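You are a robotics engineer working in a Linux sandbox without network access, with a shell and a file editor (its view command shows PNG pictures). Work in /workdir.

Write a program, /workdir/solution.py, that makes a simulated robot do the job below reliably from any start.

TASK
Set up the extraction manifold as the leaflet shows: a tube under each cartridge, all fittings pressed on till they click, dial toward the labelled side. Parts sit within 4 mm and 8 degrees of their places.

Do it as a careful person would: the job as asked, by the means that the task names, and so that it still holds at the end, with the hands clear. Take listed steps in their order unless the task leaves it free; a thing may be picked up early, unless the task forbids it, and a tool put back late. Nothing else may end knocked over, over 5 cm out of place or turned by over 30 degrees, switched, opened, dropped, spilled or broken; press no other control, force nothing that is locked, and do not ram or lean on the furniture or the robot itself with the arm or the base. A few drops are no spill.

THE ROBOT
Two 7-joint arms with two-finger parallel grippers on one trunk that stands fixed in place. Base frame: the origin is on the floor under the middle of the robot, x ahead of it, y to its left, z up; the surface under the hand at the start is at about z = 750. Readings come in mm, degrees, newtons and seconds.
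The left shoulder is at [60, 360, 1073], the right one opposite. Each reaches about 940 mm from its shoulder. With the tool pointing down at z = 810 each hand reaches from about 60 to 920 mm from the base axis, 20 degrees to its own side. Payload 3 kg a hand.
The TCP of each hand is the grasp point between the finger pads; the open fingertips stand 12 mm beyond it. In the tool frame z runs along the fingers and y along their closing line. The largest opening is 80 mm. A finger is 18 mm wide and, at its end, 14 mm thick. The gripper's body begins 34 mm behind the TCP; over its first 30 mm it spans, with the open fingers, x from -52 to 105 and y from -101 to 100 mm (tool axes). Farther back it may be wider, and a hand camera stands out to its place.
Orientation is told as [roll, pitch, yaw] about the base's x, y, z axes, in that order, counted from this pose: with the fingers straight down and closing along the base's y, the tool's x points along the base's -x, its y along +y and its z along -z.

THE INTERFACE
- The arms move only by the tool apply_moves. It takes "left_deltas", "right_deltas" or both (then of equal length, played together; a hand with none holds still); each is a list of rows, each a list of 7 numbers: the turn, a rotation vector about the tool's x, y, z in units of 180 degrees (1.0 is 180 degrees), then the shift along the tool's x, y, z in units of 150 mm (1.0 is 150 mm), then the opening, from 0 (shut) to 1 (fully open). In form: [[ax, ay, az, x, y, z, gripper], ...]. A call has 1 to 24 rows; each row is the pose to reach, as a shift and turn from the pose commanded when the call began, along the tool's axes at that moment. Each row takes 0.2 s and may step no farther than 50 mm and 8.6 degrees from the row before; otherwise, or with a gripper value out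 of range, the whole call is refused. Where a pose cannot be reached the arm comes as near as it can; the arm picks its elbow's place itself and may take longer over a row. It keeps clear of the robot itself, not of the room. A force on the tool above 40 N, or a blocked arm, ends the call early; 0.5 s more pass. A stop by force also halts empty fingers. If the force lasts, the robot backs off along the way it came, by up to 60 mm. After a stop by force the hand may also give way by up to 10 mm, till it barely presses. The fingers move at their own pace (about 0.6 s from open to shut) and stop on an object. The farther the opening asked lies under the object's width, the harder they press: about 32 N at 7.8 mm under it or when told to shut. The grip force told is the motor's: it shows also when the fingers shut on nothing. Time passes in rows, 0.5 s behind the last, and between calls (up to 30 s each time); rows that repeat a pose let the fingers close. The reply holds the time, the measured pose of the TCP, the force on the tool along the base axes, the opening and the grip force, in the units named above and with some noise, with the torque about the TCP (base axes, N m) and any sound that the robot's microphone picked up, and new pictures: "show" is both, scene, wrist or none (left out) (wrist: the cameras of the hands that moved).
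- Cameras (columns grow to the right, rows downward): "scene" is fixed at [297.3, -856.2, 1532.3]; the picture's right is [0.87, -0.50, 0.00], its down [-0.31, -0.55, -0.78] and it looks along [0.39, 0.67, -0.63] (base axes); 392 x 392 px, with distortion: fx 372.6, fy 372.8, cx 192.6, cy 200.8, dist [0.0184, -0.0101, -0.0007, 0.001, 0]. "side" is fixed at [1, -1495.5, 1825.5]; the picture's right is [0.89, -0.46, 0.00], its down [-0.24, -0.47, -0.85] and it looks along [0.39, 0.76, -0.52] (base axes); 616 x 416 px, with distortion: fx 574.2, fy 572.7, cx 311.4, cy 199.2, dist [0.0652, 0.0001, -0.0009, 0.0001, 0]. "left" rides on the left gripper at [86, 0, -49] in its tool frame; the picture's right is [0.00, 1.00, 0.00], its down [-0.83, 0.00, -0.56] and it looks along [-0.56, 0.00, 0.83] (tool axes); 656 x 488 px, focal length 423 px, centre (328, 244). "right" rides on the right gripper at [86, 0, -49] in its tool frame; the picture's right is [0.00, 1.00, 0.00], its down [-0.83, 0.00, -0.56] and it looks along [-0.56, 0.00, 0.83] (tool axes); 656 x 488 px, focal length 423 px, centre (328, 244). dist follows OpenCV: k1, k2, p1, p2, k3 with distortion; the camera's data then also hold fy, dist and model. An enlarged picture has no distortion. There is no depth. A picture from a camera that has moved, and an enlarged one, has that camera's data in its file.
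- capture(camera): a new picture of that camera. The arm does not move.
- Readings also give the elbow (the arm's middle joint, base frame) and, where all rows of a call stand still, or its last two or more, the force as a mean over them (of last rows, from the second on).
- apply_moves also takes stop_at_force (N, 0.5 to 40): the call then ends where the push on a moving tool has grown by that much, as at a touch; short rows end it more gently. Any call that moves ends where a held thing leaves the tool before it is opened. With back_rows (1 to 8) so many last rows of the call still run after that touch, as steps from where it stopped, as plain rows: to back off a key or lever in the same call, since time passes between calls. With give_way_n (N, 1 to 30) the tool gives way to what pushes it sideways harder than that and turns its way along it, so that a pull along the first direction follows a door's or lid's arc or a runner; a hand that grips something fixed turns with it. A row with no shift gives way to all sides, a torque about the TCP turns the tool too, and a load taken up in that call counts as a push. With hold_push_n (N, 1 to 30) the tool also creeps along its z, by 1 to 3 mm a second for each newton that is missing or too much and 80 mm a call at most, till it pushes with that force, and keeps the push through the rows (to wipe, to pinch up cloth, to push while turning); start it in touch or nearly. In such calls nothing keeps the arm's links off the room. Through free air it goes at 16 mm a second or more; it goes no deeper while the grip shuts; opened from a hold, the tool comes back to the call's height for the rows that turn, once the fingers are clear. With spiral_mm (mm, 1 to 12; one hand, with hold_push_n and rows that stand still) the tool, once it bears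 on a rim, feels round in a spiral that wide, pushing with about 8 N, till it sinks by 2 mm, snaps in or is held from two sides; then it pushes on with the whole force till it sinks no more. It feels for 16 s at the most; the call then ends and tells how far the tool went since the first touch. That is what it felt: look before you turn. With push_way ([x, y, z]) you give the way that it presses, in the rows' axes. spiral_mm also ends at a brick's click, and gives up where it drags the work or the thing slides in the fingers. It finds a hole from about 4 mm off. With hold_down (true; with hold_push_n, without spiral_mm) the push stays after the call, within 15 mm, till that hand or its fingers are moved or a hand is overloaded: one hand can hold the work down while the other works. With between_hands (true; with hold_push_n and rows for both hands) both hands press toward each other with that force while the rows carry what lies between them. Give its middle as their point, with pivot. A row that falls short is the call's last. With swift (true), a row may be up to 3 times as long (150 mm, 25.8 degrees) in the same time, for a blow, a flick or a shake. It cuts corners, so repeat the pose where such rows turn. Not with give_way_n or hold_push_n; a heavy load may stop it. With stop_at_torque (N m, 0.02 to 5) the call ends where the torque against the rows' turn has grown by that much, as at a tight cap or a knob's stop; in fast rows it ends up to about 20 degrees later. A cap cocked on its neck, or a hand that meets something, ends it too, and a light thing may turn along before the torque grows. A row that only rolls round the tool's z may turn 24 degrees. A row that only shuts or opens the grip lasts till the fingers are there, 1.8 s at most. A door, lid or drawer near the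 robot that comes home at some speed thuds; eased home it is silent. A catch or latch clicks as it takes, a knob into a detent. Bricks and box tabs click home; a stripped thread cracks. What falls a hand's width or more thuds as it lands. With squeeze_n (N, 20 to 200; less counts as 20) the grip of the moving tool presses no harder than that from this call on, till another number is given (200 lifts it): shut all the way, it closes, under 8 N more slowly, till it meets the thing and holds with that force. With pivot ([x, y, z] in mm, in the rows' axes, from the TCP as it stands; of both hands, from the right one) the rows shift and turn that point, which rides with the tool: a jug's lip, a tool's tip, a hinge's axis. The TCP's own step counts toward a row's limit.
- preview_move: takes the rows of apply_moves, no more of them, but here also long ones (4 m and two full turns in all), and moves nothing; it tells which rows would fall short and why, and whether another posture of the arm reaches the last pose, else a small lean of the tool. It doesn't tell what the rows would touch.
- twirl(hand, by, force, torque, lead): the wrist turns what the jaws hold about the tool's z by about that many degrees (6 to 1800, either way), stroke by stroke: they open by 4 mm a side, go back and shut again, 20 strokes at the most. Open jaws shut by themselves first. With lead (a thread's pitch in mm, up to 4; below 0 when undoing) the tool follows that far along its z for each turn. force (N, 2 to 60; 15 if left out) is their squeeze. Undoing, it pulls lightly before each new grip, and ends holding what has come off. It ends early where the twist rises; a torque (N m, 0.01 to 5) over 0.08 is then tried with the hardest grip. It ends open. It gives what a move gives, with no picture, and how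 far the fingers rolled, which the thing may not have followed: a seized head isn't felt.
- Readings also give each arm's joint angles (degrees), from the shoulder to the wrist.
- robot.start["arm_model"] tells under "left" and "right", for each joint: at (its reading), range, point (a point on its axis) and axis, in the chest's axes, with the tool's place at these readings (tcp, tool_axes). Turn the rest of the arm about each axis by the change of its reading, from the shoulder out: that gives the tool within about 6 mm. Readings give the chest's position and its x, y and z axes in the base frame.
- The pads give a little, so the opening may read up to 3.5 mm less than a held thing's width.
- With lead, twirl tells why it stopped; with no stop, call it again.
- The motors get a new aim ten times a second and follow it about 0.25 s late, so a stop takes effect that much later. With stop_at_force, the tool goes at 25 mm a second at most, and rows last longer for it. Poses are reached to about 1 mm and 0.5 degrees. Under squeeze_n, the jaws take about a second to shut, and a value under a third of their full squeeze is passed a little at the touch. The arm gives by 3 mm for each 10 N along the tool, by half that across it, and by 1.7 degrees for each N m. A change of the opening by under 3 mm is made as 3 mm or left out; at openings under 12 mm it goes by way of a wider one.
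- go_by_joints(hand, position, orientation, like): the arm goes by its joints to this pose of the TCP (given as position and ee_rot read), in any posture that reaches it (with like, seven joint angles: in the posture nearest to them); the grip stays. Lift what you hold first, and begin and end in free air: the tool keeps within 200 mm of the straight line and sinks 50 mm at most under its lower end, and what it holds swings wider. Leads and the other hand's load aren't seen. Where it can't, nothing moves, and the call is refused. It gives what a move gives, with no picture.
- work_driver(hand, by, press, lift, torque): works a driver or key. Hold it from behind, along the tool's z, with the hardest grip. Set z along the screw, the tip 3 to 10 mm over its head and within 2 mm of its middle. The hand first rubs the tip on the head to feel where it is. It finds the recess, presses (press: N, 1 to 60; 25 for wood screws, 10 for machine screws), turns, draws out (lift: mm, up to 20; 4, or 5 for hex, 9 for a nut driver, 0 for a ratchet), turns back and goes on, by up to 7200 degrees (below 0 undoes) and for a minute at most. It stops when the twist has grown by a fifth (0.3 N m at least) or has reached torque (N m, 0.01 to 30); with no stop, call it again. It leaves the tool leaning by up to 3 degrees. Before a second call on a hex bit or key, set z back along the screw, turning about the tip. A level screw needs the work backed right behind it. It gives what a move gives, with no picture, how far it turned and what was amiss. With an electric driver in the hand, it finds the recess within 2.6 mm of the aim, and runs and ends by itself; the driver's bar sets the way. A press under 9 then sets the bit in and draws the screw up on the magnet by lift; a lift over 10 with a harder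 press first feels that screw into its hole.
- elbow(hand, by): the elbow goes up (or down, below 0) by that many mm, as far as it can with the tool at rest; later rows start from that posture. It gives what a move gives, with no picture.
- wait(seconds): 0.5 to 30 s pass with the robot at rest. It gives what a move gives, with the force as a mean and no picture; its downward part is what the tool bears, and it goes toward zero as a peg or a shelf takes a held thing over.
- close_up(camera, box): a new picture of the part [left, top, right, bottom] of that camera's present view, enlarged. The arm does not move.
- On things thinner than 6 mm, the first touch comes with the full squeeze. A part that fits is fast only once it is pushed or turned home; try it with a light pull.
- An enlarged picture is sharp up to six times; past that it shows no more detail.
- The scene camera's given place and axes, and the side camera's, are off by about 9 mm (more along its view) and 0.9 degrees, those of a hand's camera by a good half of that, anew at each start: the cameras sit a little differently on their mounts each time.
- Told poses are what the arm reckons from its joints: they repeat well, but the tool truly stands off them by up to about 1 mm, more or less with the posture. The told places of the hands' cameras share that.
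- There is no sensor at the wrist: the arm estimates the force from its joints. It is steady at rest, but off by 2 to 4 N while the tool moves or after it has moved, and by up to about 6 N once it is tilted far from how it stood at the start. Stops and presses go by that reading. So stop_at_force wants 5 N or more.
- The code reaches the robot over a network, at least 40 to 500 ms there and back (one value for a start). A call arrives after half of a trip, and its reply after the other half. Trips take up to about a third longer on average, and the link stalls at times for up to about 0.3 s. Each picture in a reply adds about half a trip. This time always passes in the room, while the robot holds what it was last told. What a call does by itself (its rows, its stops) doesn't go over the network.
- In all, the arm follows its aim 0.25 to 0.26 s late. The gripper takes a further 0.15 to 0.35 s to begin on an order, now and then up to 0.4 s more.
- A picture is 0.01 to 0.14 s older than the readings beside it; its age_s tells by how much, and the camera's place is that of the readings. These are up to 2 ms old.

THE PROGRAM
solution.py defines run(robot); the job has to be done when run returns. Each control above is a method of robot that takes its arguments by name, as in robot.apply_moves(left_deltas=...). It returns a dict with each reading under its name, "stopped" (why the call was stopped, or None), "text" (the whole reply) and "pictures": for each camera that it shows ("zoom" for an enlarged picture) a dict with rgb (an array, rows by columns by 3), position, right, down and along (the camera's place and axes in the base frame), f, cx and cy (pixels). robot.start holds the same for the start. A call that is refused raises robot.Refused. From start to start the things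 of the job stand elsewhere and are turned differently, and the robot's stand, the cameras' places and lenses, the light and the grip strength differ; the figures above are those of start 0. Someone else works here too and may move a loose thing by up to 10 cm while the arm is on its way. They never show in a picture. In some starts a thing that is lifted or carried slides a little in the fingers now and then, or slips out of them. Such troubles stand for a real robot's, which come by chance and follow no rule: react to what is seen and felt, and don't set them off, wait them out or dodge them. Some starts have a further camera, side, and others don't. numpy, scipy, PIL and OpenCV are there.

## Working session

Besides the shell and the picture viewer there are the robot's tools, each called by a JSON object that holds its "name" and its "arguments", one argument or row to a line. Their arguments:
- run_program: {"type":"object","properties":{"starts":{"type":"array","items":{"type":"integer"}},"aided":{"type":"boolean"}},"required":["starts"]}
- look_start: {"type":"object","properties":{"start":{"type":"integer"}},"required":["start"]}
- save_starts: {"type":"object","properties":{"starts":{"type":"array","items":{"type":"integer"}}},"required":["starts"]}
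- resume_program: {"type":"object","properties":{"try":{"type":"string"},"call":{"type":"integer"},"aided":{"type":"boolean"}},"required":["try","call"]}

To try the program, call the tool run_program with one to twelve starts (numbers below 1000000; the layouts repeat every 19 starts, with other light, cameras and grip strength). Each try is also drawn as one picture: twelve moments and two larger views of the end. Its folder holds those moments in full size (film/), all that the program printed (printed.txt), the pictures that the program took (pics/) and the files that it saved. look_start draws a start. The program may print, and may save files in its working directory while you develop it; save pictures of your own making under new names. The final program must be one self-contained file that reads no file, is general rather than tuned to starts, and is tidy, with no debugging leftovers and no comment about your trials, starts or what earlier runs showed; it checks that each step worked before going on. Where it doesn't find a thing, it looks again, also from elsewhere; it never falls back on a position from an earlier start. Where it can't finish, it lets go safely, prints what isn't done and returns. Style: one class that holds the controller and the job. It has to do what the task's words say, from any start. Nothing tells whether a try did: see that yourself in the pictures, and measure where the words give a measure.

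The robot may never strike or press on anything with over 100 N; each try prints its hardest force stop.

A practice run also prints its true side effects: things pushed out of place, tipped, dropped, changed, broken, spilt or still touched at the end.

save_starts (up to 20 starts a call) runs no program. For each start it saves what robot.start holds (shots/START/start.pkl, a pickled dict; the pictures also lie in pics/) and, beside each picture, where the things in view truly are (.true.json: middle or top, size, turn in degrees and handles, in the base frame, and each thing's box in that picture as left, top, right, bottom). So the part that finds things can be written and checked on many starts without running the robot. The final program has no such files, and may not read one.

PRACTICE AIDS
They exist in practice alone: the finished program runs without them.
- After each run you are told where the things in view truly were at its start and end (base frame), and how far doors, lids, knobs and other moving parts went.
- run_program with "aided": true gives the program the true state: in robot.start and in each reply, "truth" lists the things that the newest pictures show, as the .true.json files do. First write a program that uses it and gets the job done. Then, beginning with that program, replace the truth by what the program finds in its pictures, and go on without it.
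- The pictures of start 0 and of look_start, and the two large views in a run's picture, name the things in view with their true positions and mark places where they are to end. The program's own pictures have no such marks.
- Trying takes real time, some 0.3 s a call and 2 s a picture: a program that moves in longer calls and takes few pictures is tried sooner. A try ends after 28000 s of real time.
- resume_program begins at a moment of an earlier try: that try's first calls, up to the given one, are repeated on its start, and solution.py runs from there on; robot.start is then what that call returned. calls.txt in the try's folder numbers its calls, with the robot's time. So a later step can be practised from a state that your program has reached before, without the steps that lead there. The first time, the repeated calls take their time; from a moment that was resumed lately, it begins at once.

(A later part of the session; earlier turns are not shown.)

View /workdir/runs/015_start3/film.png

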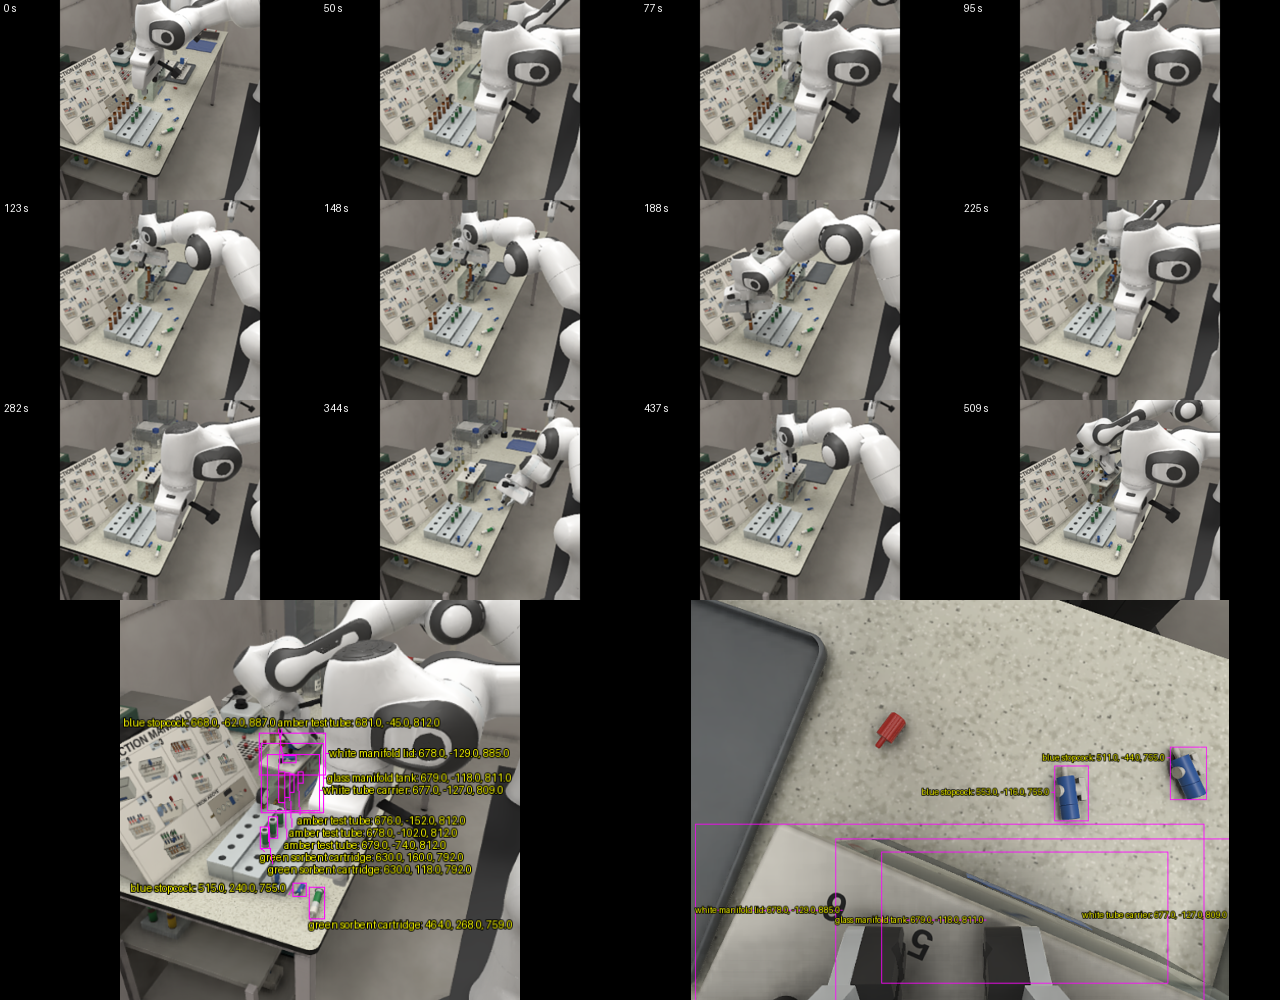

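```bash
cd /workdir; ls; wc src/*; cat mk.sh; cat src/a_shapes.py
```

```text
__pycache__
dev
ed.py
lg.sh
ls_truth.py
m_side0.png
m_side1.png
mk.sh
mont.py
o1.txt
o2.txt
pics
runs
shots
solution.py
src
start0
t1.py
t10.py
t11.py
t12.py
t13.py
t14.py
t15.py
t16.py
t17.py
t18.py
t19.py
t2.py
t20.py
t21.py
t22.py
t23.py
t24.py
t25.py
t3.py
t30.py
t31.py
t32.py
t33.py
t34.py
t4.py
t5.py
t6.py
t7.py
t8.py
t9.py
truth_all.txt
v.png
v0.png
v2.png
v3.png
v5.png
vv.py
  214  1309 10145 src/a_shapes.py
  267  1982 14773 src/b_vision.py
  139  1053  7140 src/c_arm.py
  209  1292 11412 src/d_class.py
   89   618  5086 src/e_find.py
  119  1002  8161 src/f_plan.py
  174   913  8510 src/g_work.py
 1211  8169 65227 total
#!/bin/bash
# mk.sh [state.pkl] : development build
cd /workdir; cat src/*.py dev/${HOOK:-x_hook.py} > solution.py
python - "$1" <<'P'
import sys,base64,zlib
f=sys.argv[1]
open('/workdir/solution.py','a').write('RESUME = %r\n'%(base64.b64encode(zlib.compress(open(f,'rb').read())).decode() if f else ''))
P
python -m py_compile solution.py
"""Sets up a solid-phase extraction manifold with two arms and their hand cameras.

Every thing is a few boxes and rods. These shapes are fitted to the edges in the
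pictures, and they are the obstacles by which grips and ways are chosen. A part
that lies on the bench is first stood up in the rack and then taken from above.

Lengths are in mm, angles in degrees, poses are 4 x 4 matrices. A thing's own frame
has its origin at its foot or tip, z up, x to its back and y toward place 1.
"""
import collections
import functools
import itertools
from types import SimpleNamespace

import cv2
import numpy as np
from scipy import ndimage
from scipy.optimize import least_squares
from scipy.spatial.transform import Rotation

BENCH = 750.0
HANDS = ('left', 'right')
PLACES = (81, 53, 25, -25, -53, -81)


# ---------------------------------------------------------------- poses

def frame(x=0.0, y=0.0, z=0.0, yaw=0.0, pitch=0.0, roll=0.0):
    pose = np.eye(4)
    if yaw or pitch or roll:
        pose[:3, :3] = Rotation.from_euler('ZYX', [yaw, pitch, roll], degrees=True).as_matrix()
    pose[:3, 3] = x, y, z
    return pose


def twist(step):
    """The pose made of a shift and a rotation vector."""
    pose = frame(*step[:3])
    pose[:3, :3] = Rotation.from_rotvec(step[3:6], degrees=True).as_matrix()
    return pose


def untwist(pose):
    return np.r_[pose[:3, 3], Rotation.from_matrix(pose[:3, :3]).as_rotvec(degrees=True)]


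def gap(first, second):
    """The distance and the angle between two poses."""
    step = untwist(inv(first) @ second)
    return norm(step[:3]), norm(step[3:])


def carry(pose, points):
    return np.asarray(points) @ pose[:3, :3].T + pose[:3, 3]


def raised(pose, height):
    return frame(z=height) @ pose


def heading(vector):
    return np.degrees(np.arctan2(vector[1], vector[0]))


def unit(vectors):
    return vectors / (norm(vectors, axis=-1, keepdims=True) + 1e-9)


inv, norm = np.linalg.inv, np.linalg.norm
DOWN = frame(pitch=180)
SIZE = np.array([656.0, 488.0])
CAMERA = frame(86, 0, -49, pitch=-34.27) @ frame(yaw=90)


# ---------------------------------------------------------------- shapes

# Blueness, greenness and darkness against the bench.
COLOURS = {'bench': (0, 0, 0), 'white': (0, 0, 0), 'grey': (0, 0, 0), 'glass': (0, 0, 0),
           'dark': (0, 0, -0.2), 'blue': (0.27, -0.05, -0.09), 'green': (0.06, 0.17, -0.12),
           'red': (-0.31, -0.165, -0.08), 'amber': (-0.22, -0.025, -0.11), 'brass': (-0.18, 0.035, -0.1)}
NAMES, TINTS = list(COLOURS), np.array(list(COLOURS.values()))


def box(colour, x, y, z, base=frame()):
    low, high = np.array([x, y, z], float).T
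    return NAMES.index(colour), False, base @ frame(*(low + high) / 2), (high - low) / 2


def rod(colour, radius, z, base=frame()):
    return NAMES.index(colour), True, base @ frame(z=np.mean(z)), np.array([radius, radius, np.ptp(z) / 2])


def hole(colour, radius, x, y, z):
    return rod(colour, radius, (z - 1, z + 0.05), frame(x, y))


def moved(pose, shape):
    return [(colour, is_rod, pose @ place, half) for colour, is_rod, place, half in shape]


RACK_SEATS = {'stopcock': [frame(0, 42 * k, 5) for k in range(6)],
              'cartridge': [frame(68, 42 * k, 4) for k in range(1, 6)],
              'tube': [frame(134.3, 42 * k, 4) for k in range(1, 6)],
              'gauge': [frame(134.3, 2, 34)]}
RACK_SEATS['plug'] = RACK_SEATS['stopcock']

# The first solid of a shape is the mark by which it is spotted.
SHAPES = {
    'stopcock': [rod('blue', 5.8, (8, 36.8)), rod('white', 1.9, (0.3, 8)), rod('white', 4.2, (-9, 7), frame(z=17, pitch=90)),
                 box('white', (-14, -9.2), (-1.7, 1.7), (9.2, 24.8))],
    'plug': [rod('red', 6, (8, 25.6)), rod('red', 1.9, (0.3, 8))],
    'cartridge': [rod('green', 7.7, (39, 69)), rod('white', 7.7, (11, 39)), rod('white', 7.7, (69, 75)),
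                  rod('white', 10.5, (75, 76.5)), rod('white', 1.9, (0.3, 11)), hole('dark', 6.5, 0, 0, 76.5)],
    'tube': [rod('amber', 7.75, (5, 81)), rod('white', 7.9, (81, 89.2)), rod('amber', 7.75, (89.2, 99.3)), rod('amber', 5, (0, 5))],
    'gauge': [rod('dark', 20.9, (-8.8, 8.8), frame(z=45, pitch=90)), rod('white', 18.9, (-9, -8), frame(z=45, pitch=90)),
              rod('brass', 7, (10, 17.5)), rod('brass', 4.5, (17.5, 25)), rod('brass', 4, (0, 10))],
    'carrier': [box('blue', (-10.5, 10.5), (-6.7, 6.7), (64, 101.2)), box('white', (-17, 17), (-94.7, 94.7), (58.5, 63.2)),
                box('white', (-39.5, 39.5), (-96.7, 96.7), (10, 11.2)), box('glass', (-39.5, 39.5), (-97, 97), (0, 10))],
    'lid': [box('blue', (-15.2, 15.2), (-8.2, 8.2), (19, 41)), box('white', (-50, 50), (-107.4, 107.4), (9.8, 17.3)),
            box('white', (-41, 41), (-98, 98), (0, 9.8)), rod('brass', 8.8, (18, 30.5), frame(37)),
            *(rod('dark', 5.9, (18.2, 27.4), frame(y=y)) for y in PLACES)],
    'tank': [box('blue', (-47.6, -47.5), (-40, 40), (11.6, 30.4)),
             rod('brass', 6.7, (104.9, 111), frame(z=30, roll=-90)), rod('brass', 3.7, (111, 126.6), frame(z=30, roll=-90)),
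             *(box('glass', x, (-105, 105), (0, 122)) for x in ((-47.5, -42.5), (42.5, 47.5))),
             *(box('glass', (-47.5, 47.5), y, (0, 122)) for y in ((-105, -100), (100, 105)))],
    'rack': [box('grey', (-27, 33), (-19.5, 231), (0, 13)), box('grey', (33, 98), (-19.5, 231), (0, 33.5)),
             box('grey', (98, 170), (-19.5, 231), (0, 44)),
             *(hole('dark', 2.4, *seat[:2, 3], 13) for seat in RACK_SEATS['stopcock']),
             *(hole('dark', 9, *seat[:2, 3], 33.5) for seat in RACK_SEATS['cartridge']),
             *(hole('dark', 9, *seat[:2, 3], 44) for seat in RACK_SEATS['tube'])],
}
SHAPES['filled rack'] = [rod(colour, 7.75, z, seat) for seat in RACK_SEATS['tube'] for colour, z in
                         (('amber', (40, 81)), ('white', (81, 89)), ('amber', (89, 99.5)))] + SHAPES['rack']

# Behind the rack stand the leaflet and other people's things: the arms keep out of there.
KEEP_OUT = [box('glass', (0, 600), (-1500, 1500), (0, 700), frame(224, pitch=16))]


def hand_shape(opening):
    """The gripper and its camera in the tool frame; the pads come first."""
    fingers = [box(colour, (-x, x), sorted(side * (opening / 2 + np.array(y))), z)
               for colour, x, y, z in (('dark', 9, (0, 14), (-6.5, 12)), ('grey', 10, (3, 20), (-20, -6.5)),
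                                       ('grey', 10.5, (9, 25), (-34, -20))) for side in (-1, 1)]
    return fingers + [box('white', (-20, 20), (-95, 95), (-42, -34)), box('white', (-28, 28), (-101, 101), (-95, -42)),
                      box('white', (-52, -28), (-18, 18), (-83, -49)), box('dark', (-11, 11), (-11, 11), (-20, 1), CAMERA)]


def stack(shape):
    colour, is_rod, pose, half = map(np.array, zip(*shape))
    return SimpleNamespace(colour=colour, is_rod=is_rod, turn=pose[:, :3, :3], middle=pose[:, :3, 3], half=half)


def skin(shape, step):
    """Points all over the surface of a shape."""
    points = []
    for _, is_rod, pose, half in shape:
        grid = np.array(list(itertools.product(*(np.linspace(-h, h, int(np.ceil(2 * h / step)) + 1) for h in half))))
        grid = grid[(np.abs(grid) > half - 1e-6).any(1)]
        if is_rod:
            grid[:, :2] *= np.minimum(1, half[0] / (norm(grid[:, :2], axis=1, keepdims=True) + 1e-9))
        points.append(carry(pose, grid))
    return np.vstack(points)


def cover(shape, step, radius=0):
    """Balls (x, y, z, radius) on the surface of a shape."""
    points = skin(shape, step)
    return np.c_[points, np.full(len(points), radius)]


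@functools.lru_cache(maxsize=None)
def hand_balls(opening):
    """Groups of balls that cover the hand. Those of the pads are hollow: they may come a little nearer to things."""
    shape = hand_shape(opening)
    wrist = np.array([[0, 0, -125, 52], [0, 0, -165, 52.0]])
    return [cover(shape[:2], 5, -2), cover(shape[2:6], 7.5), cover(shape[-1:], 7.5), cover(shape[6:-1], 9), wrist]


def room_around(pose, balls, solids, most):
    """The least distance from the balls to the solids and (but for hollow balls) to the bench, told up to `most`."""
    points, radii = carry(pose, balls[:, :3]), balls[:, 3]
    room = min(most, (points[:, 2] - radii).min() - BENCH) if radii[0] >= 0 else most
    extent = np.einsum('mij,mj->mi', np.abs(solids.turn), solids.half) + most + radii.max()
    for k in np.flatnonzero(((solids.middle + extent > points.min(0)) & (solids.middle - extent < points.max(0))).all(1)):
        local = (points - solids.middle[k]) @ solids.turn[k]
        beyond = np.abs(local) - solids.half[k]
        if solids.is_rod[k]:
            beyond = np.c_[np.hypot(local[:, 0], local[:, 1]) - solids.half[k, 0], beyond[:, 2]]
        outside = np.maximum(beyond, 0)
        distance = np.sqrt(np.einsum('ni,ni->n', outside, outside))
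        room = min(room, (np.where(distance > 0, distance, -1) - radii).min())
        if room < 0:
            break
    return room


def cast(solids, eye, points):
    """For the rays from the eye through the points: the first solid met and how far off it is."""
    rays, away = unit(points - eye), eye - solids.middle
    close = (away ** 2 - solids.half ** 2).sum(1) < (rays @ away.T) ** 2
    ray, solid = np.nonzero(close & (solids.colour != NAMES.index('glass')))
    origin, half = np.einsum('mji,mj->im', solids.turn, away)[:, solid], solids.half[solid].T
    way = np.einsum('pji,pj->ip', solids.turn[solid], rays[ray]) + 1e-12
    ends = (-half - origin) / way, (half - origin) / way
    near, far = np.minimum(*ends), np.maximum(*ends)
    a, b = (way[:2] ** 2).sum(0), (origin[:2] * way[:2]).sum(0)
    square = b * b - a * ((origin[:2] ** 2).sum(0) - half[0] ** 2)
    root = np.sign(square) * np.sqrt(np.abs(square))
    enter = np.maximum(near[2], np.where(solids.is_rod[solid], (-b - root) / a, near[:2].max(0)))
    leave = np.minimum(far[2], np.where(solids.is_rod[solid], (-b + root) / a, far[:2].min(0)))
    depth = np.full(close.shape, np.inf)
    depth[ray, solid] = np.where((enter < leave) & (enter > 0), enter, np.inf)
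    return np.where(depth.min(1) < np.inf, depth.argmin(1), -1), depth.min(1)
```

```bash
cd /workdir; cat src/b_vision.py
```

```text
# ---------------------------------------------------------------- pictures

def project(view, points):
    local = (points - view.pose[:3, 3]) @ view.pose[:3, :3]
    return local[..., :2] / np.maximum(local[..., 2:], 1) * view.focal + view.centre


def at_height(view, pixels, z):
    """Where the rays through the pixels meet the level z."""
    flat = (np.asarray(pixels, float) - view.centre) / view.focal
    rays = np.concatenate([flat, np.ones_like(flat[..., :1])], -1) @ view.pose[:3, :3].T
    return view.pose[:3, 3] + rays * (z - view.pose[2, 3]) / rays[..., 2:]


def inside(view, pixels, margin=3):
    return ((pixels > margin) & (pixels < np.array(view.rgb.shape[1::-1]) - 1 - margin)).all(-1)


def sample(image, pixels):
    return cv2.remap(image, pixels.astype(np.float32), None, cv2.INTER_LINEAR, borderMode=cv2.BORDER_REPLICATE)


def balanced(rgb, white):
    """The picture without the camera's cast and exposure."""
    image = cv2.GaussianBlur(rgb.astype(np.float32), (0, 0), 0.7) / np.float32(white)
    return image / np.percentile(image[::4, ::4], 70)


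def tints(colours):
    """Blueness, greenness and brightness."""
    red, green, blue = np.moveaxis(colours, -1, 0)
    total = red + green + blue + 0.15
    return np.stack([(blue - red) / total, (green - (red + blue) / 2) / total, 0.15 * np.log(total / 3.15)], -1)


def speckle_matches(views, search, step):
    """Pixels of the same bench speckles in each pair of views."""
    half, size = int(14 / step), int(700 / step)
    corner = np.mean([at_height(view, view.centre, BENCH) for view in views], 0) - [350, 350, 0]
    grid = corner + step * np.dstack([*np.indices((size, size)), np.zeros((size, size))])
    maps = []
    for view in views:
        pixels = project(view, grid)
        fingers = (pixels[..., 1] > 360) & (np.abs(pixels[..., 0] - view.centre[0]) > 140)
        grey = np.log(sample(view.rgb, pixels).astype(np.float32).mean(2) + 5)
        detail = cv2.GaussianBlur(grey, (0, 0), 0.9 / step) - cv2.GaussianBlur(grey, (0, 0), 3.5 / step)
        seen = cv2.erode((inside(view, pixels) & ~fingers).astype(np.uint8), np.ones((2 * half + 7,) * 2))
        maps.append((np.clip(detail, -0.08, 0.08), seen))
    matches, wide = [], half + search
    for (first, (one, seen)), (second, (other, also_seen)) in itertools.combinations(zip(views, maps), 2):
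        pairs = []
        for i, j in itertools.product(range(wide, size - wide - 1, 2 * half), repeat=2):
            patch = one[i - half:i + half + 1, j - half:j + half + 1]
            if not (seen[i, j] and also_seen[i, j]) or np.mean(np.abs(patch) > 0.079) > 0.08:
                continue
            score = cv2.matchTemplate(other[i - wide:i + wide + 1, j - wide:j + wide + 1], patch, cv2.TM_CCOEFF_NORMED)
            k, m = np.unravel_index(score.argmax(), score.shape)
            if score[k, m] > 0.55 and 0 < min(k, m) and max(k, m) < 2 * search:
                shift = [k + summit(*score[k - 1:k + 2, m]) - search, m + summit(*score[k, m - 1:m + 2]) - search, 0]
                pairs.append([project(first, grid[i, j]), project(second, grid[i, j] + step * np.array(shift))])
        if len(pairs) > 4:
            matches.append((first, second, np.array(pairs)))
    return matches


def summit(before, peak, after):
    return np.clip((after - before) / (2 * (2 * peak - before - after) + 1e-9), -0.5, 0.5)


def pad_edges(views, mount):
    """Points on the straight edges of the open pads (tool frame), and the pixels and pixel normals that they show at."""
    marks = np.array([[(6.75, y, 11.3), (0.61, 0, 0.79)] for y in np.arange(43, 48.5)]
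                     + [[(9, 49, z), (0.55, 0.84, 0)] for z in range(-3, 9, 2)])
    points, outward = np.vstack([marks, marks * [1, -1, 1]]).transpose(1, 0, 2)
    steady = SimpleNamespace(pose=CAMERA @ mount, focal=views[0].focal, centre=views[0].centre,
                             image=np.mean([view.image for view in views], 0))
    change, seen = np.tile(-TINTS[NAMES.index('dark')], (len(points), 1)), points
    for reach in (3, 1):
        shifts, clear, _ = edge_shifts(steady, seen, outward, change, reach)
        seen = seen + shifts[:, None] * outward
    pixels = project(steady, seen)
    kept = (clear > 0.15) & inside(views[0], pixels, 5)
    return points[kept], pixels[kept], unit(project(steady, seen + outward) - pixels)[kept]


def camera_mount(views):
    """How the camera truly sits on its hand: all views must agree on the bench's speckles and on the pads."""
    def misses(error):
        for view in views:
            view.pose = view.told @ twist(error)
        apart = [at_height(first, pairs[:, 0], BENCH) - at_height(second, pairs[:, 1], BENCH)
                 for first, second, pairs in matches]
        on_hand = SimpleNamespace(pose=CAMERA @ twist(error), focal=views[0].focal, centre=views[0].centre)
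        beside = np.repeat(((project(on_hand, points) - pixels) * normals).sum(1), 40)
        return np.concatenate([each[:, :2].ravel() for each in apart] + [beside, error / [10, 10, 10, 1, 1, 1]])

    error, (points, pixels, normals) = np.zeros(6), (np.zeros((0, size)) for size in (3, 2, 2))
    for search, step in ((26, 1.0), (5, 0.7)):
        matches = speckle_matches(views, search, step)
        error = least_squares(misses, error, loss='soft_l1', f_scale=0.5).x
        points, pixels, normals = pad_edges(views, twist(error))
        error = least_squares(misses, error, loss='soft_l1', f_scale=0.7).x
        misses(error)
    return twist(error)


@functools.lru_cache(maxsize=None)
def edge_points(kind):
    """Rows of point, direction, rod radius and solid along all the edges that a shape can show."""
    rows = []
    for index, (colour, is_rod, pose, half) in enumerate(SHAPES[kind]):
        if NAMES[colour] == 'glass':
            continue
        step, marks = max(1.0, half.max() / 12), []
        for axis in (2,) if is_rod else range(3):
            along = np.eye(3)[axis]
            count = int(2 * (half[axis] - 0.7) / step)
            spots = (np.arange(count) - (count - 1) / 2) * step
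            if is_rod:
                marks += [(spot * along, along, side * half[0]) for spot in spots for side in (-1, 1)]
            else:
                corners = [half * np.roll([0, a, b], axis) for a, b in itertools.product((-1, 1), repeat=2)]
                marks += [(corner + spot * along, along, 0) for spot in spots for corner in corners]
        if is_rod:
            for angle in np.linspace(0, 2 * np.pi, int(np.clip(4 * half[0], 12, 40)), endpoint=False):
                marks += [(half * [np.cos(angle), np.sin(angle), side], [-np.sin(angle), np.cos(angle), 0], 0)
                          for side in (-1, 1)]
        rows += [[*carry(pose, point), *pose[:3, :3] @ way, radius, index] for point, way, radius in marks]
    return np.array(rows)


def outline(kind, pose, view, others):
    """The edges that the thing shows in the view: points, their normals, and the change of tint across them."""
    eye, rows = view.pose[:3, 3], edge_points(kind)
    points, way, radius, own = carry(pose, rows[:, :3]), rows[:, 3:6] @ pose[:3, :3].T, rows[:, 6:7], rows[:, 7]
    toward = eye - points - way * ((eye - points) * way).sum(1, keepdims=True)
    lean = np.clip(radius / (norm(toward, axis=1, keepdims=True) + 1e-9), -1, 1)
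    points = points + radius * (lean * unit(toward) + np.sqrt(1 - lean ** 2) * np.cross(way, unit(toward)))
    shown = inside(view, project(view, points), 6) & (np.abs((unit(points - eye) * way).sum(1)) < 0.98)
    points, way, own = points[shown], way[shown], own[shown]
    normals = unit(np.cross(way, points - eye))
    solids = stack(moved(pose, SHAPES[kind]) + others)
    (before, near), (after, far) = (cast(solids, eye, points + side * 0.35 * normals) for side in (-1, 1))
    colours = np.append(solids.colour, NAMES.index('bench'))
    behind = np.where(before == own, far, near) - norm(points - eye, axis=1)
    kept = ((before == own) != (after == own)) & (behind > -2) & ((colours[before] != colours[after]) | (behind > 4))
    return points[kept], normals[kept], (TINTS[colours[after]] - TINTS[colours[before]])[kept]


def edge_shifts(view, points, normals, change, reach):
    """How far along its normal each edge truly lies, how clear it is there, and its pixel's size."""
    pixel = norm(points - view.pose[:3, 3], axis=1) / view.focal
    step = np.maximum(reach / 8, 0.6 * pixel)
    shifts = np.arange(-12, 13) * step[:, None]
    profile = sample(view.image, project(view, points[:, None] + shifts[..., None] * normals[:, None]))
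    mean = profile.mean(1, keepdims=True)
    evenly = 10 * tints(mean + (profile - mean) / 10)  # linear in the colours, so that blur doesn't shift an edge
    slope = 3.76 * ndimage.gaussian_filter1d(evenly, 1.5, axis=1, order=1, mode='nearest')
    size = (change ** 2).sum(1, keepdims=True)
    clear = np.where(size > 0, np.einsum('nkc,nc->nk', slope, change) / (size + 1e-9), np.abs(slope[..., 2]) / 0.04)
    away = shifts / np.maximum(reach, 1.5 * pixel)[:, None]
    rank = np.where(np.abs(away) <= 1, clear * (1 - 0.4 * away ** 2), -9)
    row, best = np.arange(len(points)), rank.argmax(1)
    before, peak, after = (clear[row, best + k] for k in (-1, 0, 1))
    return shifts[row, best] + step * summit(before, peak, after), np.clip(peak, 0, 1) * (peak >= np.maximum(before, after)), pixel


def in_the_way(kind, pose, view, others):
    """Those other solids that may hide the thing or lie behind it."""
    if not others:
        return []
    eye, solids, points = view.pose[:3, 3], stack(others), carry(pose, edge_points(kind)[::5, :3])
    rays = unit(points - eye)
    spread = norm(np.cross(rays[:, None], solids.middle - eye), axis=2).min(0)
    return list(itertools.compress(others, spread < norm(solids.half, axis=1) + 10))


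def fit(kind, pose, views, others, slack, reaches=(4, 2, 1.2, 1.2), axes=None):
    """Moves the shape onto its edges in the views; gives its pose and the share of edges that it met.

    `slack` is how far it may shift along and turn about `axes` (the base's, at its mark, if left out).
    """
    if axes is None:
        axes = frame(*(pose @ SHAPES[kind][0][2])[:3, 3])
    hiding = [in_the_way(kind, pose, view, view.hand + others) for view in views]
    first, step, stiff = inv(axes) @ pose, np.zeros(6), np.diag(1 / np.maximum(slack, 1e-4) ** 2)
    for reach in reaches:
        found = []
        for view, solids in zip(views, hiding):
            points, normals, change = outline(kind, pose, view, solids)
            if len(points):
                found.append((points, normals, change.any(1), *edge_shifts(view, points, normals, change, reach)))
        if sum(len(each[0]) for each in found) < 15:
            return pose, 0.0
        points, normals, coloured, shifts, clear, pixel = map(np.concatenate, zip(*found))
        points, normals = carry(inv(axes), points) - step[:3], normals @ axes[:3, :3]
        lever, worth = np.c_[normals, np.radians(np.cross(points, normals))], np.where(coloured, 1, 0.3)
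        weight = worth * np.minimum(clear / 0.4, 1) ** 2 / (0.12 + 0.5 * pixel) ** 2 * min(1, 5 * len(found) / worth.sum())
        scale, change = np.maximum(reach / 3, 0.7 * pixel), np.zeros(6)
        for wider in (3, 1.5, 1, 1):
            robust = weight / (1 + ((shifts - lever @ change) / (wider * scale)) ** 2) ** 2
            change = np.linalg.solve(lever.T * robust @ lever + stiff, lever.T * robust @ shifts - stiff @ step)
        step += change
        pose = axes @ twist(step) @ first
    met = np.minimum(clear / 0.3, 1) * np.exp(-((shifts - lever @ change) / np.maximum(reach / 2.5 + 0.3, 1.3 * pixel)) ** 2)
    return pose, float(met @ worth / (worth.sum() + 8))


def best_fit(kind, poses, *how):
    return max((fit(kind, pose, *how) for pose in poses), key=lambda each: each[1])


def spots(view, colour):
    """The middles of the patches of a colour, and of their halves, with their areas in pixels."""
    tint, wanted = tints(view.image), np.float32(TINTS[NAMES.index(colour)])
    if colour == 'dark':
        mask = tint[..., 2] < 0.6 * wanted[2]
    else:
        along, across = np.moveaxis(tint[..., :2] @ np.array([wanted[:2], [-wanted[1], wanted[0]]]).T, -1, 0)
        mask = (along > 0.42 * wanted[:2] @ wanted[:2]) & (np.abs(across) < 0.45 * along)
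    mask = cv2.morphologyEx(mask.astype(np.uint8), cv2.MORPH_OPEN, np.ones((2, 2)))
    labels, _ = ndimage.label(cv2.morphologyEx(mask, cv2.MORPH_CLOSE, np.ones((3, 3))))
    for pixels in ndimage.value_indices(labels, ignore_value=0).values():
        pixels = np.array(pixels[::-1], float).T
        if len(pixels) >= 25:
            offsets = pixels - pixels.mean(0)
            side = offsets @ np.linalg.eigh(offsets.T @ offsets)[1][:, 1] > 0
            yield from ((part.mean(0), len(part)) for part in (pixels, pixels[side], pixels[~side]))


def mark_areas(kind, poses, view):
    """How many pixels the thing's mark would fill at each of the poses."""
    _, is_rod, place, half = SHAPES[kind][0]
    sight = (inv(poses @ place) @ view.pose[:, 3])[:, :3]
    facing = np.abs(unit(sight))
    if is_rod:
        area = np.pi * half[0] ** 2 * facing[:, 2] + 4 * half[0] * half[2] * norm(facing[:, :2], axis=1)
    else:
        area = 4 * facing @ (half.prod() / half)
    return area * (view.focal / norm(sight, axis=1)) ** 2


@functools.lru_cache(maxsize=None)
def core_points(kind):
    """Points inside a shape's solids, and the tints that they should show."""
    shape = [solid for solid in SHAPES[kind] if NAMES[solid[0]] != 'glass']
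    points = [carry(pose, np.outer((-0.75, -0.25, 0.25, 0.75), half * ((0, 0, 1) if is_rod else 1)))
              for _, is_rod, pose, half in shape]
    return np.vstack(points), np.repeat(TINTS[[solid[0] for solid in shape]], 4, 0)


def likeness(kind, poses, view):
    """A quick measure, up to 1, of how well the colours in the view suit the thing at each of the poses."""
    points, wanted = core_points(kind)
    pixels = project(view, points @ poses[:, :3, :3].transpose(0, 2, 1) + poses[:, None, :3, 3])
    apart = norm(tints(sample(view.image, pixels)) - wanted, axis=2)
    worth = np.where(wanted.any(1), 1, 0.3)
    return (np.maximum(0, 1 - apart / 0.22) * inside(view, pixels)) @ worth / worth.sum()


def twins(kind, pose):
    """The pose and those that look much like it: end for end, or with a stopcock's handle on the other side."""
    mark = frame(*(pose @ SHAPES[kind][0][2])[:3, 3])
    ends = [pose, mark @ frame(yaw=180) @ inv(mark) @ pose] if kind in RACK_SEATS or kind == 'lid' else [pose]
    spins = [0, 146 * np.sign(pose[2, 1])] if kind == 'stopcock' else [0]
    return [end @ frame(yaw=spin) for end in ends for spin in spins]
```

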